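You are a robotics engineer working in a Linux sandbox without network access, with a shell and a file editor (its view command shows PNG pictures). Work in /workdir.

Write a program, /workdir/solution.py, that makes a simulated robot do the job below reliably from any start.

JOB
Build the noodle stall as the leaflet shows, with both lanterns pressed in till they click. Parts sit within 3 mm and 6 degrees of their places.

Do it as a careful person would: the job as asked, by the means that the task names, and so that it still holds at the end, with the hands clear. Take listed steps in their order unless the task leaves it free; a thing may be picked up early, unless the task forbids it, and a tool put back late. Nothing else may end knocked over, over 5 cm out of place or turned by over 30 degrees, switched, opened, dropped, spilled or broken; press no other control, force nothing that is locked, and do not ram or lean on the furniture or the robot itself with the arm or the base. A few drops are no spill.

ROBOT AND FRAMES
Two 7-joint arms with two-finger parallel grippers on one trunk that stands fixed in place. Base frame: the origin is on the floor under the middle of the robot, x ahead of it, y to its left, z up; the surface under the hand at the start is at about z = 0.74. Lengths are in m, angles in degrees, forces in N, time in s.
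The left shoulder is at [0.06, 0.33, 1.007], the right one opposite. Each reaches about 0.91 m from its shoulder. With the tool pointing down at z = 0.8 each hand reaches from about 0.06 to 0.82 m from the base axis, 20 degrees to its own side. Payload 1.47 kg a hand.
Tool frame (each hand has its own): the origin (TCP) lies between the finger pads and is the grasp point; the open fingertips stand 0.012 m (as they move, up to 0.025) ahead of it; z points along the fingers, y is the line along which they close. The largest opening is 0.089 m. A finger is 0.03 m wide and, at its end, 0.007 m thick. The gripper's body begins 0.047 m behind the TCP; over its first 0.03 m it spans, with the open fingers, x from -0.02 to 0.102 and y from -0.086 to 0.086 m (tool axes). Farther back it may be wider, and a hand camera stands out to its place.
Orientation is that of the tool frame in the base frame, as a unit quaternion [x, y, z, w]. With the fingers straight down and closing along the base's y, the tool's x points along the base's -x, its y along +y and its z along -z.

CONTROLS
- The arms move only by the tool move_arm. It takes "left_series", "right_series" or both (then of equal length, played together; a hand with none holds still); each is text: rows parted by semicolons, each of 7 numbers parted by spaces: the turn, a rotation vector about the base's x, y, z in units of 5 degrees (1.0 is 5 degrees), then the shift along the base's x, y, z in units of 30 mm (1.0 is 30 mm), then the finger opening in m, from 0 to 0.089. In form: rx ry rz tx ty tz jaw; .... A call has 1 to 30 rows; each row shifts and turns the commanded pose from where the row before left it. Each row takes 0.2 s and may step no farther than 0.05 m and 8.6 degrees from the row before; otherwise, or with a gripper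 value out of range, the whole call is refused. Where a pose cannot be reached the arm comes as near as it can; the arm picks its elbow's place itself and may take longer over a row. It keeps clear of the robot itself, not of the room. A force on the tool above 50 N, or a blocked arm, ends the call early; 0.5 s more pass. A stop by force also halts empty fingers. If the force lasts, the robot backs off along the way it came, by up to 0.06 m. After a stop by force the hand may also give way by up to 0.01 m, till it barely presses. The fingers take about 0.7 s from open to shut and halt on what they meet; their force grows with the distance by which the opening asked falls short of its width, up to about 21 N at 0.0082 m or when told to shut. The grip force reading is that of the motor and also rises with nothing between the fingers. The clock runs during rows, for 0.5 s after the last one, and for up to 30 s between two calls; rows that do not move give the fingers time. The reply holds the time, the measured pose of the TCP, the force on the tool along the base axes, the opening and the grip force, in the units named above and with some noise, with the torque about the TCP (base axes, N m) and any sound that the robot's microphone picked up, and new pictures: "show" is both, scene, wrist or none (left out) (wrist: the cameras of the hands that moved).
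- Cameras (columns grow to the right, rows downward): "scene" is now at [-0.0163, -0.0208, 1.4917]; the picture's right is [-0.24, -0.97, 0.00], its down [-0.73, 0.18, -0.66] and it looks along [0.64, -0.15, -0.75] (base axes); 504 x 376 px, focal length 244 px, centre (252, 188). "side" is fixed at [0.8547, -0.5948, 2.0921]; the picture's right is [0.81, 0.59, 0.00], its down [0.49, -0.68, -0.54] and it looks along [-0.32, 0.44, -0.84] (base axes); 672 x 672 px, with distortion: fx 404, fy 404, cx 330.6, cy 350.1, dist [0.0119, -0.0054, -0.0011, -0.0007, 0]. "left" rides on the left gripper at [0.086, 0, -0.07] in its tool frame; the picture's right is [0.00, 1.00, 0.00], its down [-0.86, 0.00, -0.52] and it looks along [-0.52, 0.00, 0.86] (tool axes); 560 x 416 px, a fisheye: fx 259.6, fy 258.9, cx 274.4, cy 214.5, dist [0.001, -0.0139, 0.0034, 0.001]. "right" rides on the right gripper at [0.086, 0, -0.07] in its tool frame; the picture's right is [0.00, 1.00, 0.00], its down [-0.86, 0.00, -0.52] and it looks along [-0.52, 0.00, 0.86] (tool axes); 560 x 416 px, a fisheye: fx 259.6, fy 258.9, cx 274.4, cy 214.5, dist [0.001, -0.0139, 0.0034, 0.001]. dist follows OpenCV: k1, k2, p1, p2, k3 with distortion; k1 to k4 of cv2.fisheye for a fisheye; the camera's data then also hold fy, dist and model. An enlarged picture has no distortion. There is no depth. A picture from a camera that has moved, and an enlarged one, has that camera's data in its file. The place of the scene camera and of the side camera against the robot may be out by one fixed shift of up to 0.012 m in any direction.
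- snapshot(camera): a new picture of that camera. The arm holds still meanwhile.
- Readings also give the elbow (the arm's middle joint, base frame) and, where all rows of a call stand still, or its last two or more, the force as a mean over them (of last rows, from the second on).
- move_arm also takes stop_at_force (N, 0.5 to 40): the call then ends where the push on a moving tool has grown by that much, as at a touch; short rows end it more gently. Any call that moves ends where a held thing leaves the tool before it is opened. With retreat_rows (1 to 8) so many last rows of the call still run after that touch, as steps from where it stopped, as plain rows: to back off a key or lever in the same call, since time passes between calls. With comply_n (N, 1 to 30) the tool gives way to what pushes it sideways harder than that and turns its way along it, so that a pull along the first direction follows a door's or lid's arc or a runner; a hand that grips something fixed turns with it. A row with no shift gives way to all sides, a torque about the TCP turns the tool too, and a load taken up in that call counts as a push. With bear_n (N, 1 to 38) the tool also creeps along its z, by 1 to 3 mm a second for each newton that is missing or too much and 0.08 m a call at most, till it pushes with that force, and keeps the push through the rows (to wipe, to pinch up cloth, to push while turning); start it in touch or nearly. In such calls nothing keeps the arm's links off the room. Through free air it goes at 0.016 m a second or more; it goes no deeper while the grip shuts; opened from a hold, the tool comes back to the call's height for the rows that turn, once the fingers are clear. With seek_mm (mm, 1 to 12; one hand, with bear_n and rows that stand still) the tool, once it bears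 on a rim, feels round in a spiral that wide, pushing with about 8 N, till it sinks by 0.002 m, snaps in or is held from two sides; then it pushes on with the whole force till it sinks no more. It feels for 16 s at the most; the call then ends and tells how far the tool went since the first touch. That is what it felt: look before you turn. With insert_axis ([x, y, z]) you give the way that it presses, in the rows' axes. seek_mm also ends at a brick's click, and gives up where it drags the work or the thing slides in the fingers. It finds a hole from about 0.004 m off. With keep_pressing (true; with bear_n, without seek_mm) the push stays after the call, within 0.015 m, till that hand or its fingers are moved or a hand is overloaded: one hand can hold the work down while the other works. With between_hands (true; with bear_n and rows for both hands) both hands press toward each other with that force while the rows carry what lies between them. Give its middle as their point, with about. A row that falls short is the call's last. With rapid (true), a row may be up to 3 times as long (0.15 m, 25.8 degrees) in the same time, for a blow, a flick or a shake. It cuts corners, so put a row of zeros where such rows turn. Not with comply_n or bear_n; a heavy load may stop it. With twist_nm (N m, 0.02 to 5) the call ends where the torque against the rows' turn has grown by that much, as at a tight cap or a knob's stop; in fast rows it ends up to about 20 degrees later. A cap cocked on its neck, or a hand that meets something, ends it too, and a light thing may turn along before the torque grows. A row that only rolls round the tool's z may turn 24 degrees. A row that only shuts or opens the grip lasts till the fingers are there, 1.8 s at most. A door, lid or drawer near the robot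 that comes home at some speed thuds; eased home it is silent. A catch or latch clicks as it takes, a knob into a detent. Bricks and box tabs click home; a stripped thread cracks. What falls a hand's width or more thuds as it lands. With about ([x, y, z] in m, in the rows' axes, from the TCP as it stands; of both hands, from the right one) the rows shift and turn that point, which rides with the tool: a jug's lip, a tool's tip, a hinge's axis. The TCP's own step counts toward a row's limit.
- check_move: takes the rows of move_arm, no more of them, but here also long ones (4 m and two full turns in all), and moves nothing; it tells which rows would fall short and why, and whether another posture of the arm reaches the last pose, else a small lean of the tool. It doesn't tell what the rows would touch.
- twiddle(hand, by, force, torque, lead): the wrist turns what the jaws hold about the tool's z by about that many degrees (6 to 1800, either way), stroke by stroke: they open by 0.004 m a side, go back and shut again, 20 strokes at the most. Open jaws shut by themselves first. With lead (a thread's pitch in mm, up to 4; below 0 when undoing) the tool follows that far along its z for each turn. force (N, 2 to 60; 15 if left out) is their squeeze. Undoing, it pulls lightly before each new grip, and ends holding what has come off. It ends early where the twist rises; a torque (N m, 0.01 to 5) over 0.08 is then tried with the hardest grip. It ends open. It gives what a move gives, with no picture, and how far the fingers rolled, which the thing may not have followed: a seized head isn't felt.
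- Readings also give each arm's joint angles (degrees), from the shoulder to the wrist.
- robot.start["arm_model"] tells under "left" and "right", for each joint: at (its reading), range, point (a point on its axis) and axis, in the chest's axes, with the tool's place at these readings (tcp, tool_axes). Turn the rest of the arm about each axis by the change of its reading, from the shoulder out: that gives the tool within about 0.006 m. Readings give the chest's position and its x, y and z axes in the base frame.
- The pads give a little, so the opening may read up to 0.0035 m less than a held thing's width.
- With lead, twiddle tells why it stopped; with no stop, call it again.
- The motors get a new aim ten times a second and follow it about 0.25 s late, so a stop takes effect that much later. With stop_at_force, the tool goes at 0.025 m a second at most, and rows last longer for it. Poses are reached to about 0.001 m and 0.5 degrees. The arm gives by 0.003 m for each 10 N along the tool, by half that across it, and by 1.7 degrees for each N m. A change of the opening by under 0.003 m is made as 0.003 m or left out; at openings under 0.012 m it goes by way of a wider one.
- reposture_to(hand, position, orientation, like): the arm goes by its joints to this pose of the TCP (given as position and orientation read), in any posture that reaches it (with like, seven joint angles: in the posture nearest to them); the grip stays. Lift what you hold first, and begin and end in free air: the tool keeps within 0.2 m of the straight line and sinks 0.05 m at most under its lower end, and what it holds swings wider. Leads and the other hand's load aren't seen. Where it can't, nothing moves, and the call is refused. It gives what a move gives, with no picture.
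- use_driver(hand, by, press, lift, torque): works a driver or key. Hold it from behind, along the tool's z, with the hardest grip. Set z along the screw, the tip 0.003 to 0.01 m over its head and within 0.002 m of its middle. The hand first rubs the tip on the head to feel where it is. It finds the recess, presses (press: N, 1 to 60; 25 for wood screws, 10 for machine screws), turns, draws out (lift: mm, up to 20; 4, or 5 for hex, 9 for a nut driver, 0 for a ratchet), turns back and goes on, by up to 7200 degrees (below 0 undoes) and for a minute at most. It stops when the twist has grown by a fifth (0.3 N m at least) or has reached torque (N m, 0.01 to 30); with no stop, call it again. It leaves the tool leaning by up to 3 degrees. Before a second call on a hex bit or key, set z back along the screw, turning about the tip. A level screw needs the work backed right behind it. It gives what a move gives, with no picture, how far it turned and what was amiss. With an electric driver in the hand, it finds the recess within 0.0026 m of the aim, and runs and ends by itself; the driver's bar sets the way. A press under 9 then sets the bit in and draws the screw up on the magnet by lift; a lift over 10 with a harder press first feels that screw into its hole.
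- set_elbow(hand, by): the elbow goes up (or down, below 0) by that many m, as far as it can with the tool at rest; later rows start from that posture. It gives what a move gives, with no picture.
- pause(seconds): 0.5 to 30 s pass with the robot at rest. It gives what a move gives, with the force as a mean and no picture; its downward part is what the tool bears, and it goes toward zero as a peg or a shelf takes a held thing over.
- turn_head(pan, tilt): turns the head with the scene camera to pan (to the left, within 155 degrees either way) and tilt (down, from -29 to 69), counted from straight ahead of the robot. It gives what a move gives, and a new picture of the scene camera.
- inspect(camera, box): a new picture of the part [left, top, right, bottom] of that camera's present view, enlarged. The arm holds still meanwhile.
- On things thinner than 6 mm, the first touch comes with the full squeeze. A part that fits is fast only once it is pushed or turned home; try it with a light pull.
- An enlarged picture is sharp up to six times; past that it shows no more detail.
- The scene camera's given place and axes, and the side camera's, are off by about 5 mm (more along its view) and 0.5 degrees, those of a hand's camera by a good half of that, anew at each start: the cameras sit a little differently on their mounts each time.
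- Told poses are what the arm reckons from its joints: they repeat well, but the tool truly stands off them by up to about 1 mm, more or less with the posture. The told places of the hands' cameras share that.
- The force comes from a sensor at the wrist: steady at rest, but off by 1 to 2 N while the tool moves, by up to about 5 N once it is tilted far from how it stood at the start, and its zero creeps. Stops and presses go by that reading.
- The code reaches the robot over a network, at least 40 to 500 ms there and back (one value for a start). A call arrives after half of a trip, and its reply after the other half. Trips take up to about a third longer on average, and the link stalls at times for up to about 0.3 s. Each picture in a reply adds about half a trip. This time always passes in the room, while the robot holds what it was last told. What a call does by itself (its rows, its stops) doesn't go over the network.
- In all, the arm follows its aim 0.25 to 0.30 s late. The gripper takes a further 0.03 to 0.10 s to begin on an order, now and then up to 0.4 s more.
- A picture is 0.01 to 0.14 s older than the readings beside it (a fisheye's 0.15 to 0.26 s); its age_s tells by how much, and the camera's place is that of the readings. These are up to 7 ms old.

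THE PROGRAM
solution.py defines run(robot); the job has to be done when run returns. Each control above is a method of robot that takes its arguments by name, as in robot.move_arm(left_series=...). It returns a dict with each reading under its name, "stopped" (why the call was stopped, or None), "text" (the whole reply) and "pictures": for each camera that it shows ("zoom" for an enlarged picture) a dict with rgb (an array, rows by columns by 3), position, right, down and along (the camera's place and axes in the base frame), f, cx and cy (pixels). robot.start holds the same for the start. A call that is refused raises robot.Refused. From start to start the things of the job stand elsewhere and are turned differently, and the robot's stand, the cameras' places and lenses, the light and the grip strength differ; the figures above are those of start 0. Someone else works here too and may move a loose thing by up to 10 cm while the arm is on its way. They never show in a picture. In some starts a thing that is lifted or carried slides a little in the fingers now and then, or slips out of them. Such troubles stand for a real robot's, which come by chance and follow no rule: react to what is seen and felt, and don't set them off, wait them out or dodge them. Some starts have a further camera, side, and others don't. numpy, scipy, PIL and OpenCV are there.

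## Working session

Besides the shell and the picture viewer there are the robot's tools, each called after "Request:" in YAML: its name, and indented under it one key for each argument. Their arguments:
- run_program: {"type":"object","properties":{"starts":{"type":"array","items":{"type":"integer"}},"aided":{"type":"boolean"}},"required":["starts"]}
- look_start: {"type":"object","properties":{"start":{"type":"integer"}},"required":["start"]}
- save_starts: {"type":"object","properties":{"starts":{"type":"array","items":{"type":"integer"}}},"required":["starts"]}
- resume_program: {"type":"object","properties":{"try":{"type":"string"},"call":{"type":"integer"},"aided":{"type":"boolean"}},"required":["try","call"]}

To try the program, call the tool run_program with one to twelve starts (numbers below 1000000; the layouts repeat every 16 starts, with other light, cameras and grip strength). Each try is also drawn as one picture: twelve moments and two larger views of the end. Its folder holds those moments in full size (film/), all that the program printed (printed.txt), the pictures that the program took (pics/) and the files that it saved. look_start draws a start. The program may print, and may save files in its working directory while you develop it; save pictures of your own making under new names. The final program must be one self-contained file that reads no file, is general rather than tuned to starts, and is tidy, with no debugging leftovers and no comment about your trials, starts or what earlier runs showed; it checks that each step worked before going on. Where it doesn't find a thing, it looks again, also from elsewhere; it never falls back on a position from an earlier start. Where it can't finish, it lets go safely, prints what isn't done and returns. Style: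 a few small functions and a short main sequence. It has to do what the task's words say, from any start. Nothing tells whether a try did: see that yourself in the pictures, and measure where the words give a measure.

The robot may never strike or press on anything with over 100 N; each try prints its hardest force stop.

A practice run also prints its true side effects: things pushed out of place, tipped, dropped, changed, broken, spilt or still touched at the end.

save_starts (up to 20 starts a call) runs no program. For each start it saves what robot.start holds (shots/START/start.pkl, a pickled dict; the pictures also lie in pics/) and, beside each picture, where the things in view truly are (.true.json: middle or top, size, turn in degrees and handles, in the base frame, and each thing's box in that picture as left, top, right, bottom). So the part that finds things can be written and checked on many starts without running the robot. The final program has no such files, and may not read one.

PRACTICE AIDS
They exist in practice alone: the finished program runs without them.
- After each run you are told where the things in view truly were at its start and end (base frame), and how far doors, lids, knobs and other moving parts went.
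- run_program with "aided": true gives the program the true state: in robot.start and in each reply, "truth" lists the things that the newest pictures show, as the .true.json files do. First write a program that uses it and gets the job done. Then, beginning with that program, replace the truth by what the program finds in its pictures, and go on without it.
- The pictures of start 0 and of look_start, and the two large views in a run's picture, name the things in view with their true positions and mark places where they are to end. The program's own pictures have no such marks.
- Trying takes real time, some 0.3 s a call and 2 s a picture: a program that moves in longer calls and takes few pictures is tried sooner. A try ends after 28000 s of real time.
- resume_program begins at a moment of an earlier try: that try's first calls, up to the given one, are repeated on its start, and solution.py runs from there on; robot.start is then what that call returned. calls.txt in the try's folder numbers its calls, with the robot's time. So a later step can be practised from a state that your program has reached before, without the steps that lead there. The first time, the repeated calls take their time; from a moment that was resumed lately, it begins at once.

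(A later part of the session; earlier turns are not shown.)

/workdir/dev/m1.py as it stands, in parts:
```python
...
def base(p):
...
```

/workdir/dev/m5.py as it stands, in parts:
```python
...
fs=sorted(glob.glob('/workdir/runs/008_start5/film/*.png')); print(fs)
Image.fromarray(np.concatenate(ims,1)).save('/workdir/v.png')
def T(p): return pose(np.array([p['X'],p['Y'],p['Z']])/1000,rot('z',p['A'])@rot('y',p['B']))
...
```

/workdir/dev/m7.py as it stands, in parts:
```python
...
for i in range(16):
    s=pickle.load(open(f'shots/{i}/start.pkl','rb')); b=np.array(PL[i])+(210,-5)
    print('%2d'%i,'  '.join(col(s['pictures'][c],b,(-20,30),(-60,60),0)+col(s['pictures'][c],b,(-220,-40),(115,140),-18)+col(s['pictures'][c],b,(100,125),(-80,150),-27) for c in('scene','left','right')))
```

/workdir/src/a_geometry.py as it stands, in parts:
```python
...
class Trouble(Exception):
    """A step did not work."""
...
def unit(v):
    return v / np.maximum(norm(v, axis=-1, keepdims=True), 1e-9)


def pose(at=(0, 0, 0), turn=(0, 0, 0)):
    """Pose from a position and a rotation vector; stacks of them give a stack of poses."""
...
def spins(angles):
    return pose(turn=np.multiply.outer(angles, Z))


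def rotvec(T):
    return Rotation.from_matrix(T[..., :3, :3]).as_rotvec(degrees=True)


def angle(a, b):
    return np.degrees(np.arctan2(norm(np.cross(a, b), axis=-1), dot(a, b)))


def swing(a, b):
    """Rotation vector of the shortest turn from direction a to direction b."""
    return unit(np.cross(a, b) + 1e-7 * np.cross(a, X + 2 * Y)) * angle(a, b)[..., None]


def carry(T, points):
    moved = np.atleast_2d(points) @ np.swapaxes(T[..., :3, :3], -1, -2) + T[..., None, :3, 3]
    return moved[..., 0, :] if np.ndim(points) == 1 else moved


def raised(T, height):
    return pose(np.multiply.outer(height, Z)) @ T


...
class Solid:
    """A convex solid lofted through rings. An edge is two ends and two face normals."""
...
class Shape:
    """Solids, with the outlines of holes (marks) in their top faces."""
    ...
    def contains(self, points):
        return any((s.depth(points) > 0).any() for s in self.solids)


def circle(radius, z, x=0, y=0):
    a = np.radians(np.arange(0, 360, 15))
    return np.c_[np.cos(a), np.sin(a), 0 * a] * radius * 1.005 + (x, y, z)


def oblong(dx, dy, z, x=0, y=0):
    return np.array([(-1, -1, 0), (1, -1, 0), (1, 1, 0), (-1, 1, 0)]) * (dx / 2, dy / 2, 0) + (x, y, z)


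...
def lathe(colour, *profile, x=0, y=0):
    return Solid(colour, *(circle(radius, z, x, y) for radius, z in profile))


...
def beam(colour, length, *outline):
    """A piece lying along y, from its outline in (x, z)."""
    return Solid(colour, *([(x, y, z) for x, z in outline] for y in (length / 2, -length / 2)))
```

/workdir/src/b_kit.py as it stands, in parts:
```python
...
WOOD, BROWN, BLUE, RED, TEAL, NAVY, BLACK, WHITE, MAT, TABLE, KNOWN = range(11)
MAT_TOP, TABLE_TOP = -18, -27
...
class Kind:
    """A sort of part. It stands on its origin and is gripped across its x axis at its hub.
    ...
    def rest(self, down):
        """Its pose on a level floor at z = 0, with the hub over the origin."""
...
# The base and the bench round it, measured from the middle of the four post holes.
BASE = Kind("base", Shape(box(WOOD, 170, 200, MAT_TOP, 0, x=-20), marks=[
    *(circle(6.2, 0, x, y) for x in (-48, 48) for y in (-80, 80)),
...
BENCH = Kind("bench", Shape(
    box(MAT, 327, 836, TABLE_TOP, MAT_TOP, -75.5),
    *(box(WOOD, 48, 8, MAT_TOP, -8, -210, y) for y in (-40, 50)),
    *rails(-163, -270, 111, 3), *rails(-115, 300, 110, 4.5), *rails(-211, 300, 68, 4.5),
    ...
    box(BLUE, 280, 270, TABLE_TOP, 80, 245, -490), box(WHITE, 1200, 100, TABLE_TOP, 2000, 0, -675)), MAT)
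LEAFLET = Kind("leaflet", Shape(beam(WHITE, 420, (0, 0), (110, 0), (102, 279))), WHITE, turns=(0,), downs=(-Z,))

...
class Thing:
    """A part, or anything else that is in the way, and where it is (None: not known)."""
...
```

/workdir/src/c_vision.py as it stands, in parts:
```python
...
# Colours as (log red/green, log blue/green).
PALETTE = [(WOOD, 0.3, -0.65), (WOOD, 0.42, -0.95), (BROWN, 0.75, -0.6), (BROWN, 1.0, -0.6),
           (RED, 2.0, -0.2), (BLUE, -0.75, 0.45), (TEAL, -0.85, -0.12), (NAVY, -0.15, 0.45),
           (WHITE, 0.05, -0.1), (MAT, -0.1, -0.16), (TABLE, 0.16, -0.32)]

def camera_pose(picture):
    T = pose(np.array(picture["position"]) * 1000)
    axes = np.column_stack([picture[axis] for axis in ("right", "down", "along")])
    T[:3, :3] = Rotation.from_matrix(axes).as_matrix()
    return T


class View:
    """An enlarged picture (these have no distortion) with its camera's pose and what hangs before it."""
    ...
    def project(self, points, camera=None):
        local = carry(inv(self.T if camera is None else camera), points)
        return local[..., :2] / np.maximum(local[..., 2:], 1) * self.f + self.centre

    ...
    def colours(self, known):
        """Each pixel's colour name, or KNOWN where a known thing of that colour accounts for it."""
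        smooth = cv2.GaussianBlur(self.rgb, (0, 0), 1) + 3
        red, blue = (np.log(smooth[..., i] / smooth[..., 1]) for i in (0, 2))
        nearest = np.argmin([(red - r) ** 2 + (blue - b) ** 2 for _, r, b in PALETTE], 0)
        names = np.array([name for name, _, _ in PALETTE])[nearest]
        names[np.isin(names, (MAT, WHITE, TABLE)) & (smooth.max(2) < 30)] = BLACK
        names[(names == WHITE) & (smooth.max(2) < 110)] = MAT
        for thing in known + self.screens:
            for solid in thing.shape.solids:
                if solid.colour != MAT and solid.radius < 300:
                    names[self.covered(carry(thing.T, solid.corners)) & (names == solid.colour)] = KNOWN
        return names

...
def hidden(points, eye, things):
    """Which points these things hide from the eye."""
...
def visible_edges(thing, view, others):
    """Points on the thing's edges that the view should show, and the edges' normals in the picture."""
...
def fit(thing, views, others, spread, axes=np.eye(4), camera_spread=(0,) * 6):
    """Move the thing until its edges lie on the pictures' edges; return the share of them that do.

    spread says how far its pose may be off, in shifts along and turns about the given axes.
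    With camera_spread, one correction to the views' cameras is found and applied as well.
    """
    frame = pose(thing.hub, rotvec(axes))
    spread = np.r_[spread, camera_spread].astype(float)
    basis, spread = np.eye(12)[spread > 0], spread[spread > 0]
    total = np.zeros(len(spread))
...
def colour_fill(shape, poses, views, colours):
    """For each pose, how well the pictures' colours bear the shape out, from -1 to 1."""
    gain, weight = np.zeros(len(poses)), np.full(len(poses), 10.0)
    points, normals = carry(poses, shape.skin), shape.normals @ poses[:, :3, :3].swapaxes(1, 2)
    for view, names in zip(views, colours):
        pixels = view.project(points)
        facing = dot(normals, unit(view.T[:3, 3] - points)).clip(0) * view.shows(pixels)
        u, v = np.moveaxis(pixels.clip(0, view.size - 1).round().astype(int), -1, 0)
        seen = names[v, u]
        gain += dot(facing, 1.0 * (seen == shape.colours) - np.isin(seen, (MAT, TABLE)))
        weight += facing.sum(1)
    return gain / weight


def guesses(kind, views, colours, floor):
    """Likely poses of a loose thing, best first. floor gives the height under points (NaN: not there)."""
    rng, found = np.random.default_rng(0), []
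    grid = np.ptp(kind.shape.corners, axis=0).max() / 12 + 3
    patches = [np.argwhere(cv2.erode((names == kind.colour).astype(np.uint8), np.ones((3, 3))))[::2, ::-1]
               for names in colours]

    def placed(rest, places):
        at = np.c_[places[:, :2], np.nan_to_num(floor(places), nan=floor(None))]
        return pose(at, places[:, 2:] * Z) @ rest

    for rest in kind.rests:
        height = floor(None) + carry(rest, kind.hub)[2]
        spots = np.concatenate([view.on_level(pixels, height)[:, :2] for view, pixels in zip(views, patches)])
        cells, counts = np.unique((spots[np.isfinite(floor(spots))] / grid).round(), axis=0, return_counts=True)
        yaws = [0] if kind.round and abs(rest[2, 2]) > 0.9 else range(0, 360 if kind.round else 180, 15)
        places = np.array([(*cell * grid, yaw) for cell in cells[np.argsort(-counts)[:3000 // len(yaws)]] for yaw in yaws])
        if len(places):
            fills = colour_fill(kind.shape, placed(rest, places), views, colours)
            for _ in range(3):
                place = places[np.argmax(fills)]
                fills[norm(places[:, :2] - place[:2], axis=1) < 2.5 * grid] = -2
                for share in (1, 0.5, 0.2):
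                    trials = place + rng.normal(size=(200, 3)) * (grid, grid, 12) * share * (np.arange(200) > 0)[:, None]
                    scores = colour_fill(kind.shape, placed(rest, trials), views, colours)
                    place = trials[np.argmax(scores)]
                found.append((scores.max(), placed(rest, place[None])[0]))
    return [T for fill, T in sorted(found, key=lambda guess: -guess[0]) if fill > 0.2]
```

```bash
cd /workdir && python3 - <<'E'
import re
p='src/c_vision.py'; s=open(p).read()
s=s.replace("yaws = [0] if kind.round and abs(rest[2, 2]) > 0.9 else range(0, 360 if kind.round else 180, 15)",
"yaws = range(0, 360, 15) if abs(rest[2, 2]) < 0.9 else [0] if kind.round else range(-90, 90, 15)")
open(p,'w').write(s)
E
cat > src/d_arm.py <<'E'


# ---------------------------------------------------------------- the arms

DOWN = pose(turn=180 * Y)
LOOKING_JAW = 60
STILL = [0] * 6


def fingertip(opening):
    """How far the fingertips stand ahead of the tool point."""
    return np.sqrt(55 ** 2 - (opening / 2 - 9) ** 2) - 29.9


@lru_cache(None)
def gripper(narrow, wide):
    """The room that the hand takes up, in the tool frame, while it opens from narrow to wide."""
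    tip, root, solids = fingertip(narrow), fingertip(wide), []
    for side in PAIR:
        def ring(dx, outer, z):
            outer = min(wide / 2 + outer, 90)
            return oblong(dx, outer - narrow / 2, z, y=side * (outer + narrow / 2) / 2)
        solids += [Solid(BLACK, ring(31, 7, root - 45), ring(31, 7, tip - 3), ring(26, 7, tip)),
                   Solid(BLACK, ring(20, 13, root - 45), ring(20, 13, tip - 10)),
                   Solid(BLACK, ring(30, 19, root - 55), ring(30, 19, tip - 37)),
                   Solid(BLACK, ring(26, 55, -95), ring(26, 55, tip - 55), ring(26, 30, tip - 44))]
    solids += [Solid(WHITE, oblong(84, 112, -155), oblong(80, 112, -85), oblong(58, 110, -42, x=5)),
               box(BLACK, 30, 50, -122, -78, x=-46), lathe(WHITE, (48, -290), (48, -155)),
               beam(BLACK, 34, (70, -61), (30, -115), (30, -145), (116, -100), (116, -61))]
    return Kind("hand", Shape(*solids), BLACK, downs=())


def steps_to(start, end, length, turn=6):
    """Poses on the straight way to the end, at most this far apart."""
    shift, about = end[:3, 3] - start[:3, 3], rotvec(end @ inv(start))
    count = int(max(norm(shift) / length, norm(about) / turn)) + 1
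    shares = np.arange(1, count + 1)[:, None] / count
    return list(pose(start[:3, 3] + shares * shift, shares * about) @ pose(turn=rotvec(start)))


class Arm:
    """One arm with its gripper and camera. aim is the pose it was last told, T the pose it reports."""

    def __init__(self, robot, side):
        self.robot, self.side, self.load = robot, side, None
        self.read(robot.start)
        self.aim, self.jaw = self.T, self.width
        joints = robot.start["arm_model"][side]
        self.shoulder = (np.array(robot.start["chest position"]) + joints["point"][1]) * 1000
        self.roll_sign = np.sign(dot(np.array(joints["axis"][6]), self.T[:3, 2]))
        self.lens = robot.start["pictures"][side]
        self.mount, self.correction = inv(self.T) @ camera_pose(self.lens), np.eye(4)

    def read(self, reply):
        def value(name):
            return np.array(reply[f"{self.side}_{name}"], float)
        self.T = pose(value("position") * 1000, Rotation.from_quat(value("orientation")).as_rotvec(degrees=True))
        self.width, self.force = float(value("gripper_width")) * 1000, value("contact_force")
        self.elbow, self.last_joint = value("elbow") * 1000, value("joint angles")[6]
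        self.stopped, self.text = reply["stopped"], reply["text"]
        if self.load:
            self.load.T = self.T @ self.hold

    def posture(self, T):
        """With the elbow up: the strain of these tool poses (inf: out of reach), the roll, wrist and elbow."""
        axis = T[..., :3, 2]
        flange = T[..., :3, 3] - 247 * axis
        forearm = unit(flange - self.shoulder)
        for _ in range(5):
            offset = unit(forearm - dot(forearm, axis)[..., None] * axis)
            wrist = flange - 76 * offset
            out, reach = unit(wrist - self.shoulder), norm(wrist - self.shoulder, axis=-1)
            up = unit(Z - out[..., 2:] * out)
            bend = np.arccos(((reach ** 2 + 351 ** 2 - 298 ** 2) / (702 * reach)).clip(-1, 1))[..., None]
            forearm = np.cos(bend + 0.22) * out - np.sin(bend + 0.22) * up
        roll = np.degrees(np.arctan2(-dot(offset, T[..., :3, 1]), dot(offset, T[..., :3, 0])))
        limits = [(reach - 590) / 48, (210 - norm((wrist - self.shoulder)[..., :2], axis=-1)) / 80,
                  (np.abs(angle(forearm, axis) - 85) - 45) / 22]
        strain = sum(np.where(limit > 1, np.inf, limit.clip(0) ** 2) for limit in limits)
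        return strain, roll, wrist, wrist - 351 * (np.cos(bend) * out - np.sin(bend) * up)

    def strain(self, T):
        strain, roll = self.posture(T)[:2]
        return strain + np.where(np.abs(roll) > 162, np.inf, ((np.abs(roll) - 120) / 40).clip(0) ** 2)

    def send(self, rows, **options):
        series = "; ".join(" ".join(f"{value:.5f}" for value in [*row, self.jaw / 1000]) for row in rows)
        self.read(self.robot.move_arm(**{f"{self.side}_series": series}, **options))

    def follow(self, path, **options):
        """Run through the poses, one a row. Returns whether it got to the end."""
        for first in range(0, len(path), 29):
            poses = np.array([self.aim, *path[first:first + 29]])
            rows = np.c_[rotvec(poses[1:] @ inv(poses[:-1])) / 5, np.diff(poses[:, :3, 3], axis=0) / 30]
            self.send([*rows, STILL], **options)
            self.aim = poses[-1]
            offset = inv(self.aim) @ self.T
            if self.stopped or norm(offset[:3, 3]) > 6 or norm(rotvec(offset)) > 3:
                self.aim = self.T
                return False
        return True

    def move(self, T, length=20):
        if not self.follow(steps_to(self.aim, T, length)):
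            raise Trouble(f"the {self.side} arm did not get through")

    def settle(self, T, within=0.35):
        """Move to the pose and take out what the readings say is left over."""
        self.move(T, 8)
        for _ in range(3):
            offset = inv(T) @ self.T
            if norm((self.T - T)[:2, 3]) < within and norm(rotvec(offset)) < within:
                break
            self.move(self.aim @ inv(offset), 8)

    def lower(self, distance, force, length):
        """Go straight down until something resists. Returns whether anything did."""
        start, height = self.aim, self.T[2, 3]
        if self.follow(steps_to(start, raised(start, -distance), length), stop_at_force=force):
            return False
        self.aim = raised(start, self.T[2, 3] - height)
        return True

    def grip(self, opening):
        self.jaw = opening
        self.send([STILL])

    def lift_elbow(self):
        shortfall = self.posture(self.T)[3][2] - self.elbow[2]
        if shortfall > 8:
            self.read(self.robot.set_elbow(hand=self.side, by=shortfall / 1000))

    def look(self, points, margin=12):
        """An enlarged picture that shows these points."""
        local = carry(inv(self.T @ self.mount), points)
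        pixels = unit(local[:, :2]) * np.radians(angle(local, Z)).clip(0, 0.8)[:, None] * self.lens["f"]
        picture = enlarge(self.robot, self.side, self.lens, pixels, margin)
        opening = round(self.width)
        return View(picture, self.correction, [Thing(gripper(opening, opening), self.T)])


def enlarge(robot, camera, lens, pixels, margin):
    """The part of a camera's view round these pixels, which are counted from its centre."""
    size, centre = np.array(lens["rgb"].shape[1::-1]), np.array([lens["cx"], lens["cy"]])
    low, high = pixels.min(0) + centre, pixels.max(0) + centre
    half = np.maximum((high - low) / 2 + margin, 40).clip(0, size / 2)
    middle = ((low + high) / 2).clip(half, size - half)
    return robot.inspect(camera=camera, box=np.r_[middle - half, middle + half].astype(int).tolist())["pictures"]["zoom"]
E
cat > src/e_plan.py <<'E'


# ---------------------------------------------------------------- planning

JAWS = pose(turn=180 * unit(X + Y))
GAP = 5


class Ground:
    """A height map of things, in cells of 1 mm, widened by several margins."""
    CORNER, SIZE, MARGINS = np.array([-200, -900]), np.array([1400, 1700]), (2, 5, 9, 16, 55)

    def __init__(self, things, level):
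        heights = np.full(self.SIZE, level, np.float32)
        for thing in things:
            for solid in thing.shape.solids:
                corners = carry(thing.T, solid.corners)[:, :2] - self.CORNER
                low, high = (np.clip(v, 0, self.SIZE).astype(int) for v in (corners.min(0), corners.max(0) + 2))
                x, y = (axis + corner for axis, corner in zip(np.ogrid[low[0]:high[0], low[1]:high[1]], self.CORNER))
                top, bottom = np.full(high - low, np.inf), np.full(high - low, -np.inf)
                for a, b, c, d in solid.planes @ inv(thing.T):
                    if c > 1e-4:
                        top = np.minimum(top, (a * x + b * y + d) / -c)
                    else:
                        bottom = np.maximum(bottom, (a * x + b * y + d) / max(-c, 1e-4))
                patch = heights[low[0]:high[0], low[1]:high[1]]
                np.maximum(patch, top, out=patch, where=top >= bottom)
        self.maps = {}
        for before, margin in zip((0,) + self.MARGINS, self.MARGINS):
            form = cv2.MORPH_ELLIPSE if margin < 20 else cv2.MORPH_RECT
            heights = cv2.dilate(heights, cv2.getStructuringElement(form, (2 * (margin - before) + 1,) * 2))
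            self.maps[margin] = heights

    def overlap(self, points, margin):
        """How far each set of points must rise to clear everything within that margin sideways."""
        i, j = np.moveaxis((points[..., :2] - self.CORNER + 0.5).clip(0, self.SIZE - 1).astype(int), -1, 0)
        return (self.maps[margin][i, j] - points[..., 2]).max(-1)

    def arm_overlap(self, arm, poses):
        wrist, elbow = arm.posture(poses)[2:]
        return self.overlap(np.stack([wrist + share * (elbow - wrist) for share in (0, 0.2, 0.4)], -2), 55) + 60

    def crowding(self, arm, poses, hand):
        """A cost for how near the hand comes to things at these poses (inf: it touches)."""
        points = carry(poses, hand.shape.outline)
        costs = [np.where(self.overlap(points, margin) > -1.5, cost, 0) for margin, cost in ((2, np.inf), (5, 3), (9, 1))]
        return sum(costs) + np.where(self.arm_overlap(arm, poses) > 0, np.inf, 0)

    def rise(self, arm, poses, points):
        """How far these poses must rise for the hand and its load to pass freely."""
        return np.maximum(self.overlap(carry(poses, points), 16) + 14, self.arm_overlap(arm, poses))


def sweep(start, end, whole_turns, bulge):
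    """Tool poses from start to end, turning about the vertical by so many whole turns more."""
    leans = [swing(-Z, T[:3, 2]) for T in (start, end)]
    first, last = (pose(turn=-lean) @ pose(turn=rotvec(T)) for lean, T in zip(leans, (start, end)))
    yaw, shift = rotvec(last @ inv(first))[2] + 360 * whole_turns, (end - start)[:3, 3]
    count = int(max((norm(shift) + 3 * norm(bulge)) / 24, (abs(yaw) + norm(leans[1] - leans[0])) / 7)) + 2
    t = np.linspace(0, 1, count)[:, None]
    at = start[:3, 3] + t * shift + np.sin(np.pi * t) * bulge
    return pose(at, leans[0] + t * (leans[1] - leans[0])) @ spins(t[:, 0] * yaw) @ first


def route(arm, end, ground, points):
    """The lowest free way for the hand to that pose: straight up, across, and straight down."""
    best, best_cost = None, np.inf
    for bulge, whole_turns in product((0 * X, -70 * X, 70 * X, 90 * Y, -90 * Y), (0, 1, -1)):
        path = sweep(arm.aim, end, whole_turns, bulge)
        roll = np.unwrap(arm.posture(path)[1], period=360)
        roll += 360 * np.round((arm.roll_sign * arm.last_joint - roll[0]) / 360)
        if norm(bulge) >= best_cost or abs(roll[-1]) > 170 or np.abs(roll).max() > max(170, abs(roll[0]) + 3):
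            continue
        needed = path[:, 2, 3] + ground.rise(arm, path, points).clip(0)
        apart = np.abs(np.subtract.outer(*[np.arange(len(path))] * 2))
        path[:, 2, 3] = (needed - 15 * (apart - 1).clip(0)).max(1)
        strain = arm.posture(path)[0]
        cost = norm(bulge) + np.ptp(np.r_[path[:, 2, 3], end[2, 3]]) + 20 * strain[np.isfinite(strain).argmax():].max()
        if cost < best_cost:
            best, best_cost = path, cost
    if best is None:
        raise Trouble(f"no free way for the {arm.side} arm")
    return steps_to(arm.aim, best[0], 20) + list(best) + steps_to(best[-1], end, 20)


def open_hand(kind):
    """The hand as it comes down round such a part, and as it lets go of it."""
    return gripper(kind.width + 1, max(kind.width + 2 * GAP, 16))


@lru_cache(None)
def grips(kind):
    """The tool's poses on such a part, in the part's frame, and what speaks against each."""
    hand, poses, costs = open_hand(kind).shape, [], []
    for shift, pitch, flip, bite in product(kind.shifts, range(-180, 180, 10), (0, 180), kind.bites):
        for aside in (0, -7, 7) if kind.round else (0,):
            at = pose(kind.hub + shift * Y, pitch * X)
            grip = at @ spins(flip) @ JAWS @ pose((aside, 0, bite - fingertip(kind.width)))
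            if (kind.round or abs(pitch) < 45) and not (kind.shape.contains(carry(grip, hand.outline))
                                                       or hand.contains(carry(inv(grip), kind.shape.outline))):
                end_on = max(0, 1 - angle(carry(grip, (86, 0, -70)) - kind.hub, Z) / 40)
                poses.append(grip)
                costs.append(abs(shift) / 25 + abs(aside) / 14 + 2 * (1 - bite / kind.bites[0]) + 2 * end_on)
    return np.array(poses), np.array(costs)


def plan_transfer(part, goal, arms, ground, goal_ground):
    """The best arm and grip to take the part to the goal: cost, arm, tool pose here, tool pose there."""
    kind, best = part.kind, (np.inf, None, None, None)
    poses, costs = grips(kind)
    level = spins(np.degrees(np.arctan2(-part.T[2, 0], part.T[2, 1]))) if kind.round else np.eye(4)
    ends = [T @ kind.turns @ poses[:, None] for T in (part.T @ level, goal)]
    for rank, arm in enumerate(arms):
        awkward = []
        for T in ends:
            lean = angle(T[..., :3, 2], -Z)
            awkward.append(np.where((lean > 62) | (np.abs(T[..., 2, 1]) > 0.2), np.inf, lean / 40 + (lean / 45) ** 2)
                           + arm.strain(T) + arm.strain(raised(T, 60 + kind.sink)))
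        least = rank + costs + awkward[0].min(1) + awkward[1].min(1)
        for g in np.argsort(least):
            if least[g] >= best[0]:
                break
            (here, cost_here), (there, cost_there) = [
                (T[g][np.isfinite(cost[g])], cost[g][np.isfinite(cost[g])]) for T, cost in zip(ends, awkward)]
            cost_here = cost_here + ground.crowding(arm, here, open_hand(kind))
            if np.isfinite(cost_here).any():
                cost_there = cost_there + goal_ground.crowding(arm, there, open_hand(kind))
                rolls = arm.posture(here)[1][:, None], arm.posture(there)[1]
                turning = np.abs(rolls[0] - rolls[1]) / 300 + np.abs(rolls[0] - arm.roll_sign * arm.last_joint) / 600
                total = rank + costs[g] + cost_here[:, None] + cost_there + turning
                i, j = np.unravel_index(np.argmin(total), total.shape)
                best = min(best, (total[i, j], arm, here[i], there[j]), key=lambda plan: plan[0])
    return best


def plan_look(point, arms, ground, things, distance, slant, roll):
    """The arm and the tool pose to see the point from about that distance and slant, at about that roll."""
    leans = [0 * X] + [lean * carry(spins(way), X) for lean in (12, 25, 40) for way in range(0, 360, 30)]
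    turns = (pose(turn=leans)[:, None] @ spins(range(0, 360, 15)) @ DOWN).reshape(-1, 4, 4)
    hand, options = gripper(LOOKING_JAW, LOOKING_JAW).shape.outline, []
    for (rank, arm), stretch in product(enumerate(arms), (1, 1.3, 1.7)):
        cameras = turns @ arm.mount
        sight = unit(cameras[:, :3, 2] - 0.14 * cameras[:, :3, 1])
        poses = pose(point - stretch * distance * sight - cameras[:, :3, 3]) @ turns
        wanted = arm.roll_sign * arm.last_joint if roll is None else roll
        costs = (2 * rank + 5 * (stretch - 1) + arm.strain(poses) + angle(turns[:, :3, 2], -Z) / 40
                 + np.abs(angle(sight, -Z) - slant) / 15 + np.abs(arm.posture(poses)[1] - wanted) / 60)
        options += [(cost, arm, T) for cost, T in zip(costs, poses) if cost < np.inf]
    for _, arm, T in sorted(options, key=lambda option: option[0]):
        if ground.rise(arm, T, hand) < 0 and not hidden(point[None], (T @ arm.mount)[:3, 3], things)[0]:
            return arm, T
    raise Trouble("no free place to look from")
E
cat > src/f_job.py <<'E'


# ---------------------------------------------------------------- the job

SHOULDER = Kind("shoulder", Shape(lathe(WHITE, (85, -400), (85, 70))), WHITE, downs=())
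STANDING, LYING = (3, 3, 0.7, 0.5, 0.5, 4), (3, 3, 3, 4, 4, 5)


class Bench:
    """What the robot knows of its bench, and its means of looking and moving there."""

    def __init__(self, robot):
        self.robot, self.head = robot, robot.start["pictures"]["scene"]
        self.arms = [Arm(robot, "right"), Arm(robot, "left")]
        self.base, self.leaflet, self.parts = Thing(BASE), Thing(LEAFLET), [Thing(kind) for kind, _ in PACKED]

    def things(self, *without):
        """Everything whose place is known, but for these."""
        fixed = [Thing(SHOULDER, pose(arm.shoulder)) for arm in self.arms] + [Thing(BENCH, self.base.T)]
        return [t for t in fixed + [self.base, self.leaflet] + self.parts if t.T is not None and t not in without]

    def ground(self, *without):
        return Ground(self.things(*without), self.base.T[2, 3] + TABLE_TOP)

    def floor(self, points):
        """The height of the table, mat or base under these points (NaN off the table); the mat's for None."""
        if self.base.T is None:
            return 749 if points is None else np.where(norm(points[:, :2], axis=1) < 1000, 749, np.nan)
        if points is None:
            return self.base.T[2, 3] + MAT_TOP
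        x, y, _ = carry(inv(self.base.T), points[:, :2] @ np.eye(2, 3)).T
        zones = [(abs(x + 20) < 85) & (abs(y) < 100), (abs(x + 75.5) < 163.5) & (abs(y) < 418),
                 (abs(x - 50) < 330) & (abs(y) < 620) & ((x < 110) | (y > -360))]
        return self.base.T[2, 3] + np.select(zones, (0, MAT_TOP, TABLE_TOP), np.nan)

    def travel(self, arm, T):
        """Take the hand, and what it holds, to that pose. The other arm is put out of the way first."""
        if arm is not self.arms[0]:
            self.park(self.arms[0])
            self.arms.reverse()
        opening = round(arm.jaw if arm.load is None else arm.width)
        points = gripper(opening, opening).shape.outline
        if arm.load:
            points = np.r_[points, carry(arm.hold, arm.load.shape.outline)]
        arm.lift_elbow()
        if not arm.follow(route(arm, T, self.ground(arm.load), points)):
            raise Trouble(f"the {arm.side} arm did not get through")
        arm.lift_elbow()

    def parking(self, arm):
        aside = np.clip(arm.shoulder[1], max(-250, self.base.T[1, 3] - 460 - arm.shoulder[1]), 250)
        places = pose(arm.shoulder + (np.sqrt(310 ** 2 - aside ** 2), aside, 20)) @ spins(range(0, 360, 15)) @ DOWN
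        return places[np.argmin(np.abs(arm.posture(places)[1] - np.clip(arm.roll_sign * arm.last_joint, -90, 90)))]

    def park(self, arm):
        self.travel(arm, self.parking(arm))

    def look_at(self, point, radius, distance=250, slant=22, roll=None, arms=None, past=()):
        """Bring a hand camera before the point and picture what lies round it."""
        arm, T = plan_look(point, arms or self.arms, self.ground(), self.things(*past), distance, slant, roll)
        arm.jaw = LOOKING_JAW
        self.travel(arm, T)
        return arm.look(point + circle(radius, 0))

    def overview(self, points=None):
        """A picture from the head: of these points, or of all that it sees."""
        pixels = np.array([(-1e3, -1e3), (1e3, 1e3)]) if points is None else \
            View(self.head).project(points) - (self.head["cx"], self.head["cy"])
        return View(enlarge(self.robot, "scene", self.head, pixels, 15))

    def find(self, thing, views, spread=LYING):
        """Search the pictures for a thing whose place is not known. Returns whether it was found."""
        others = self.things(thing) if self.base.T is not None else []
        colours, best = [view.colours(others) for view in views], (0.85, None)
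        for thing.T in guesses(thing.kind, views, colours, self.floor)[:5]:
            support = fit(thing, views, others, spread)
            score = support + colour_fill(thing.shape, thing.T[None], views, colours)[0]
            best = max(best, (score, thing.T), key=lambda guess: guess[0])
        thing.T = best[1]
        return thing.T is not None

    def find_base(self):
        """Find the base and the leaflet with the head camera, and clear the arms from before it."""
        flat = (10, 10, 0, 0, 0, 4)
        for pan in (0, -30, 30, None):
            if self.find(self.base, [self.overview()], flat):
                break
            if pan is None:
                raise Trouble("the base is not to be seen")
            self.head = self.robot.turn_head(pan=pan, tilt=48)["pictures"]["scene"]
        for arm in self.arms:
            arm.move(raised(arm.aim, max(0, self.base.T[2, 3] + 300 - arm.T[2, 3])))
        for arm in self.arms[::-1]:
            self.park(arm)
        fit(self.base, [self.overview(self.base.corners)], [], flat)
        if not self.find(self.leaflet, [self.overview(carry(self.base.T, box(WHITE, 300, 600, -30, 280, 230).corners))], flat):
            raise Trouble("the leaflet is not to be seen")

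    def calibrate(self, arm, spread):
        """Find how the hand's camera sits on its mount, and the base's pose, from several sides."""
        views = [self.look_at(carry(self.base.T, -20 * X), 120, 230, slant, roll, [arm], [self.base])
                 for slant, roll in sorted([(22, -130), (0, -45), (48, 45), (22, 130)],
                                           key=lambda look: abs(look[1] - arm.roll_sign * arm.last_joint))]
        told = [view.T for view in views]
        seen = Thing(BASE, self.base.T)
        for view in views:
            if fit(seen, [view], [], (6, 6, 6, 0.4, 0.4, 1)) < 0.5:
                raise Trouble("the base is not where the head camera showed it")
        for _ in range(2):
            fit(self.base, views, [], spread, camera_spread=(3, 3, 3, 0.3, 0.3, 0.3))
        arm.correction = arm.correction @ inv(told[0]) @ views[0].T

    def survey(self):
        """Look over the whole bench for the parts."""
        spots = [(-150, -170), (-150, -420), (80, -420), (80, -170), (40, 100), (20, 320), (-150, 320), (-150, 70)]
        views = [self.look_at(carry(self.base.T, (x, y, 20)), 200, 300) for x, y in spots]
        for part, (_, rack) in zip(self.parts, PACKED):
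            part.T = rack and self.base.T @ pose(rack)
        for part in self.parts:
            if part.T is None:
                self.find(part, views)


def run(robot):
    bench = Bench(robot)
    bench.find_base()
    first, second = sorted(bench.arms, key=lambda arm: norm(arm.shoulder - bench.base.hub))
    bench.calibrate(first, (6, 6, 6, 0.05, 0.05, 1))
    bench.calibrate(second, (1, 1, 0.5, 0.05, 0.05, 0.1))
    bench.survey()
E
cat > dev/build.py <<'E'
import sys,glob
s=''.join(open(f).read() for f in sorted(glob.glob('/workdir/src/*.py')))
open('/workdir/dev/prog.py','w').write(s)
for extra in sys.argv[1:]: s+='\n\n'+open(f'/workdir/dev/{extra}.py').read()
open('/workdir/solution.py','w').write(s)
compile(s,'solution.py','exec'); print(len(s.splitlines()),'lines')
E
python3 dev/build.py && cat > dev/t1.py <<'E'
import sys,time,pickle; sys.path.insert(0,'dev')
t=time.time()
from prog import *
print('import',time.time()-t)
PL=[(465,-152),(365,-52),(415,-2),(315,-52),(415,-152),(265,-202),(365,-152),(415,-102),(415,-102),(365,-102),(265,-202),(365,-202),(365,-152),(415,-152),(315,-102),(415,-52)]
class R: pass
for i in range(16):
    r=R(); r.start=pickle.load(open(f'shots/{i}/start.pkl','rb')); b=Bench(r); t=time.time()
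    v=View(r.start['pictures']['scene']); ok=b.find(b.base,[v],(10,10,0,0,0,4))
    print(i,ok,ok and (np.round(b.base.T[:3,3]-(*(np.array(PL[i])+(210,-5)),767),1),np.round(rotvec(b.base.T),1)),round(time.time()-t,1),end=' ')
    if ok:
        ok=b.find(b.leaflet,[v],(10,10,0,0,0,4)); T=ok and inv(b.base.T)@b.leaflet.T
        print(ok and (T[:3,3].round(),rotvec(T).round(1)),[ (round(float(a.posture(a.T)[1])),round(a.roll_sign*a.last_joint)) for a in b.arms],end='')
    print()
for k in (STOOL,LANTERN,POT,POST,GABLE): print(k.name,[(round(angle(r[:3,2],Z),1),carry(r,k.hub).round(1)) for r in k.rests])
E
python3 dev/t1.py
```

```text
926 lines
import 0.78944993019104
0 True (array([-424.7,  -30.2,    0. ]), array([0. , 0. , 2.3])) 0.6 (array([-304., -548.,  -18.]), array([ 0. ,  0. , 36.8])) [(-168, -139), (145, 139)]
1 True (array([-259.,  679.,    0.]), array([ -0. ,  -0. , -97.7])) 0.5 (array([-197.,  102.,  -18.]), array([ 0. ,  0. , 85.3])) [(178, -156), (153, 151)]
2 True (array([-361.7, -171.3,    0. ]), array([ 0. ,  0. , -0.2])) 0.5 (array([ 138., -524.,  -18.]), array([  0. ,   0. , -74.2])) [(-161, -138), (159, 155)]
3 True (array([-1.4, -4.8,  0. ]), array([0. , 0. , 0.1])) 0.6 (array([568., -14., -18.]), array([ 0. ,  0. , -5.9])) [(-164, -138), (140, 141)]
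4 True (array([-338.7,  -30. ,    0. ]), array([ 0. ,  0. , -2.7])) 0.5 (array([ -28., -671.,  -18.]), array([ 0. ,  0. , 88.7])) [(-180, -158), (151, 151)]
5 True (array([4. , 9.2, 0. ]), array([0. , 0. , 0.3])) 0.5 (array([-315., -610.,  -18.]), array([  0. ,   0. , -48.8])) [(159, 145), (143, 143)]
6 True (array([-8.2, 10.9,  0. ]), array([0. , 0. , 0.1])) 0.5 (array([449., -35., -18.]), array([ 0. ,  0. , -0.4])) [(123, 127), (138, 139)]
7 True (array([-361.7,  -43.7,    0. ]), array([ 0. ,  0. , -0.9])) 0.5 (array([   6., -602.,  -27.]), array([  0. ,   0. , -86.9])) [(-173, -153), (152, 150)]
8 True (array([-373.1,  -90.4,    0. ]), array([ 0. ,  0. , -4.5])) 0.5 False [(-165, -139), (144, 141)]
9 True (array([-6.2,  8. ,  0. ]), array([0. , 0. , 0.5])) 0.5 (array([133., 618., -18.]), array([ 0. ,  0. , 87.4])) [(123, 124), (145, 144)]
10 True (array([-53.8,  19.6,   0. ]), array([ 0. ,  0. , 90.3])) 0.4 (array([-157., -702.,  -18.]), array([  -0. ,   -0. , -105.5])) [(158, 147), (142, 139)]
11 True (array([-5.3, -9.8,  0. ]), array([ 0. ,  0. , -0.1])) 0.6 (array([487., -63., -18.]), array([ 0. ,  0. , 46.1])) [(118, 116), (141, 140)]
12 True (array([13.5, -4. ,  0. ]), array([ 0. ,  0. , -0.3])) 0.5 (array([-242., -596.,  -27.]), array([  0. ,   0. , -82.2])) [(124, 116), (138, 138)]
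13 True (array([-359.9,  -22.3,    0. ]), array([ 0. ,  0. , -1.8])) 0.5 (array([-172., -656.,  -18.]), array([ 0. ,  0. , 82.7])) [(-169, -139), (145, 142)]
14 True (array([ 4.4, -2.9,  0. ]), array([ 0. ,  0. , -0.1])) 0.6 (array([375., 705., -18.]), array([ 0. ,  0. , 61.7])) [(-172, -149), (147, 147)]
15 True (array([-371.4, -136.1,    0. ]), array([ 0. ,  0. , -0.5])) 0.5 (array([ 212., -470.,  -18.]), array([  0. ,   0. , -82.3])) [(-169, -148), (155, 152)]
stool [(np.float64(0.0), array([ 0. ,  0. , 36.5])), (np.float64(77.3), array([ 0. ,  0. , 12.7])), (np.float64(180.0), array([0. , 0. , 5.5]))]
lantern [(np.float64(81.5), array([ 0. ,  0. , 12.7]))]
pot [(np.float64(0.0), array([ 0.,  0., 22.])), (np.float64(87.3), array([ 0. ,  0. , 11.9]))]
post [(np.float64(90.0), array([0., 0., 6.]))]
gable beam [(np.float64(0.0), array([ 0.,  0., 34.])), (np.float64(90.0), array([0., 0., 7.]))]
```

```bash
cd /workdir && cat > dev/show.py <<'E'
import numpy as np,cv2
from PIL import Image
LUT=np.array([(230,170,60),(120,60,30),(40,90,255),(255,0,0),(0,200,180),(20,20,120),(0,0,0),(255,255,255),(70,110,80),(200,190,160),(255,0,255)],np.uint8)
def sheet(ims,cols,out='/workdir/v.png',sc=1):
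    h=max(i.shape[0] for i in ims); w=max(i.shape[1] for i in ims)
    W=np.zeros((h*((len(ims)+cols-1)//cols),w*cols,3),np.uint8)
    for k,i in enumerate(ims): W[k//cols*h:k//cols*h+i.shape[0],k%cols*w:k%cols*w+i.shape[1]]=i
    if sc!=1: W=cv2.resize(W,None,fx=sc,fy=sc,interpolation=cv2.INTER_AREA)
    Image.fromarray(W).save(out)
def overlay(P,view,things,others=(),label='',gamma=0.8,sc=1):
    im=(255*(view.rgb/255)**gamma).astype(np.uint8)
    if sc!=1: im=cv2.resize(im,None,fx=sc,fy=sc,interpolation=cv2.INTER_CUBIC)
    for t in things:
        if t.T is None: continue
        pts,_=P.visible_edges(t,view,[o for o in others if o is not t])
        for u in (view.project(pts)+.5)*sc-.5: im[int(round(u[1])),int(round(u[0]))]=(0,255,255); im[int(round(u[1]))+1,int(round(u[0]))]=(0,255,255)
    cv2.putText(im,label,(4,14),0,.5,(255,0,255))
    return im
E
cat > dev/t2.py <<'E'
import sys,time,pickle; sys.path.insert(0,'dev')
import prog as P; from prog import *; from show import *
ims=[]
for i in (1,3,6,15):
    s=pickle.load(open(f'shots/{i}/start.pkl','rb')); v=View(s['pictures']['scene'])
    ims+=[v.rgb.astype(np.uint8),LUT[v.colours([])]]
sheet(ims,4)
E
python3 dev/t2.py
```

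```text
(no output)
```

View /workdir/v.png

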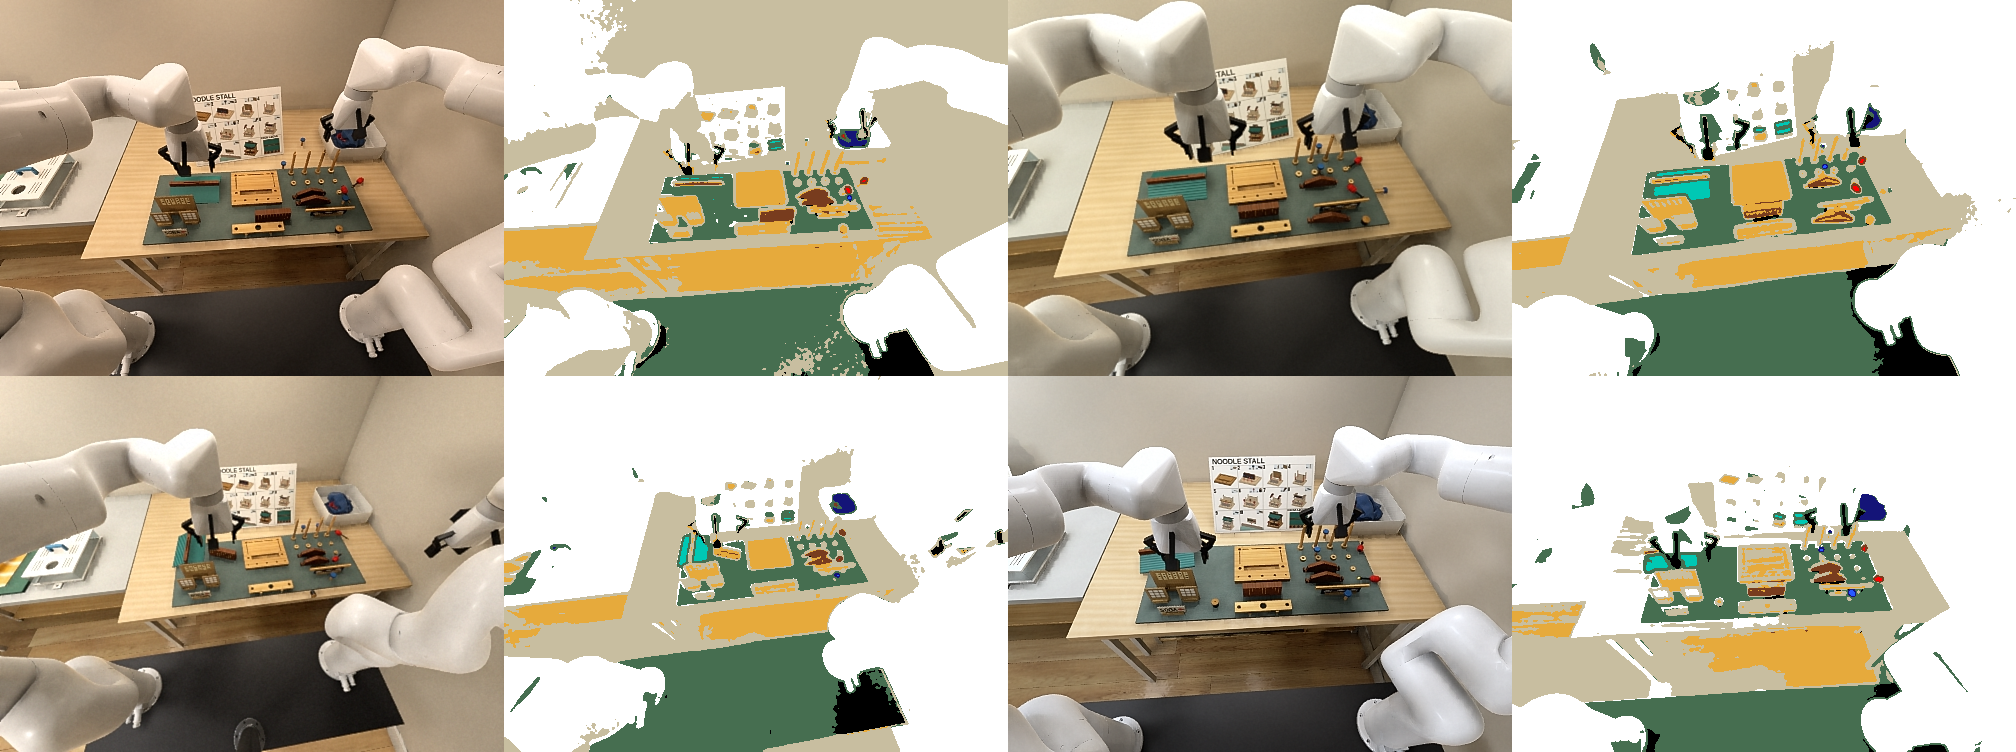

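```bash
cd /workdir && python3 - <<'E'
def sub(p,a,b):
    s=open(p).read(); assert s.count(a)==1,(p,a,s.count(a)); open(p,'w').write(s.replace(a,b))
sub('src/c_vision.py','''PALETTE = [(WOOD, 0.3, -0.65), (WOOD, 0.42, -0.95), (BROWN, 0.75, -0.6), (BROWN, 1.0, -0.6),
           (RED, 2.0, -0.2), (BLUE, -0.75, 0.45), (TEAL, -0.85, -0.12), (NAVY, -0.15, 0.45),
           (WHITE, 0.05, -0.1), (MAT, -0.1, -0.16), (TABLE, 0.16, -0.32)]''','''PALETTE = [(WOOD, 0.35, -0.63), (WOOD, 0.38, -0.85), (BROWN, 0.7, -0.55), (BROWN, 0.95, -0.55),
           (RED, 1.7, -0.2), (BLUE, -0.7, 0.45), (TEAL, -0.75, -0.1), (NAVY, -0.15, 0.4),
           (WHITE, 0.05, -0.05), (MAT, -0.09, -0.14), (TABLE, 0.2, -0.32)]''')
sub('src/c_vision.py','''        smooth = cv2.GaussianBlur(self.rgb, (0, 0), 1) + 3
        red, blue = (np.log(smooth[..., i] / smooth[..., 1]) for i in (0, 2))
''','''        smooth = cv2.GaussianBlur(self.rgb, (0, 0), 1)
        light = np.log(smooth + 6) + 0.35 * (smooth / 255) ** 4
        red, blue = light[..., 0] - light[..., 1], light[..., 2] - light[..., 1]
''')
sub('src/c_vision.py','''        names[np.isin(names, (MAT, WHITE, TABLE)) & (smooth.max(2) < 30)] = BLACK
        names[(names == WHITE) & (smooth.max(2) < 110)] = MAT
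''','''        names[np.isin(names, (MAT, TABLE)) & (smooth.max(2) < 25)] = BLACK
        names[(names == WHITE) & (smooth.max(2) < 70)] = BLACK
''')
sub('src/c_vision.py','1.0 * (seen == shape.colours) - np.isin(seen, (MAT, TABLE)))','np.where(seen == shape.colours, 1, -1 * np.isin(seen, (MAT, TABLE))))')
sub('src/b_kit.py','''BASE = Kind("base", Shape(box(WOOD, 170, 200, MAT_TOP, 0, x=-20), marks=[''','''PLATE, PAD = box(WOOD, 170, 200, MAT_TOP, 0, x=-20), box(MAT, 327, 836, TABLE_TOP, MAT_TOP, x=-75.5)
BASE = Kind("base", Shape(PLATE, marks=[''')
sub('src/b_kit.py','''    box(MAT, 327, 836, TABLE_TOP, MAT_TOP, -75.5),
    *(box(WOOD, 48''','''    PAD, *(box(WOOD, 48''')
sub('src/b_kit.py','''LEAFLET =''','''BASE_ON_MAT = Kind("base on its mat", Shape(PLATE, PAD), WOOD, turns=(0,), downs=(-Z,))
LEAFLET =''')
sub('src/f_job.py','''            return 749 if points is None else np.where(norm(points[:, :2], axis=1) < 1000, 749, np.nan)''','''            return TABLE_HEIGHT if points is None else np.where(norm(points[:, :2], axis=1) < 1000, TABLE_HEIGHT, np.nan)''')
sub('src/f_job.py','STANDING, LYING','TABLE_HEIGHT = 740\nSTANDING, LYING')
sub('src/f_job.py','''        flat = (10, 10, 0, 0, 0, 4)
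        for pan in (0, -30, 30, None):
            if self.find(self.base, [self.overview()], flat):
                break
            if pan is None:
                raise Trouble("the base is not to be seen")
            self.head = self.robot.turn_head(pan=pan, tilt=48)["pictures"]["scene"]
''','''        flat, mat = (12, 12, 0, 0, 0, 3), Thing(BASE_ON_MAT)
        for pan in (0, -30, 30, None):
            if self.find(mat, [self.overview()], flat):
                break
            if pan is None:
                raise Trouble("the base is not to be seen")
            self.head = self.robot.turn_head(pan=pan, tilt=48)["pictures"]["scene"]
        self.base.T = mat.T
''')
sub('src/f_job.py','''        if not self.find(self.leaflet, [self.overview(carry(self.base.T, box(WHITE, 300, 600, -30, 280, 230).corners))], flat):
            raise Trouble("the leaflet is not to be seen")
''','''        view = self.overview(carry(self.base.T, box(WHITE, 200, 600, -30, 280, 230).corners))
        self.leaflet.T = self.base.T @ pose((135, -10, TABLE_TOP))
''')
s=open('dev/t1.py').read()
s=s[:s.index("for i in range(16)")]+'''
for i in range(16):
    r=R(); r.start=pickle.load(open(f'shots/{i}/start.pkl','rb')); b=Bench(r); t=time.time(); m=Thing(BASE_ON_MAT)
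    v=View(r.start['pictures']['scene']); ok=b.find(m,[v],(12,12,0,0,0,3))
    print(i,ok,ok and (np.round(m.T[:3,3]-(*(np.array(PL[i])+(210,-5)),767),1),np.round(rotvec(m.T),1),round(fit(m,[v],[],(1,1,0,0,0,1)),2),colour_fill(m.shape,m.T[None],[v],[v.colours([])]).round(2)),round(time.time()-t,1))
'''
open('dev/t1.py','w').write(s)
open('dev/ed.py','w').write('''def sub(p,a,b):
    import glob
    p=p if '/' in p else glob.glob('/workdir/src/'+p+'_*.py')[0]
    s=open(p).read(); assert s.count(a)==1,(p,a[:60],s.count(a)); open(p,'w').write(s.replace(a,b))
''')
E
python3 dev/build.py; python3 dev/t1.py
```

```text
930 lines
import 0.6474988460540771
0 True (array([-25.7,  -3.5,   0. ]), array([ 0. ,  0. , -0.4]), 0.78, array([0.19])) 0.5
1 False False 0.5
2 False False 0.3
3 True (array([-2.8, -4.8,  0. ]), array([ 0.,  0., -0.]), 0.95, array([0.28])) 0.5
4 True (array([ 66.2, -24.5,   0. ]), array([  0. ,   0. , -11.1]), 0.58, array([0.35])) 0.4
5 True (array([ 3.4, 10.4,  0. ]), array([0. , 0. , 0.2]), 0.88, array([0.22])) 0.4
6 False False 0.3
7 False False 0.3
8 False False 0.3
9 False False 0.4
10 True (array([-13.5, -61.7,   0. ]), array([ 0. ,  0. , -0.1]), 0.69, array([0.17])) 0.4
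11 True (array([-5.7, -9.2,  0. ]), array([ 0. ,  0. , -0.3]), 0.86, array([0.23])) 0.5
12 True (array([13.5, -3.6,  0. ]), array([ 0. ,  0. , -0.2]), 0.8, array([0.24])) 0.6
13 True (array([ 55.8, -20.1,   0. ]), array([ 0. ,  0. , -9.8]), 0.56, array([0.36])) 0.5
14 False False 0.3
15 False False 0.4
```

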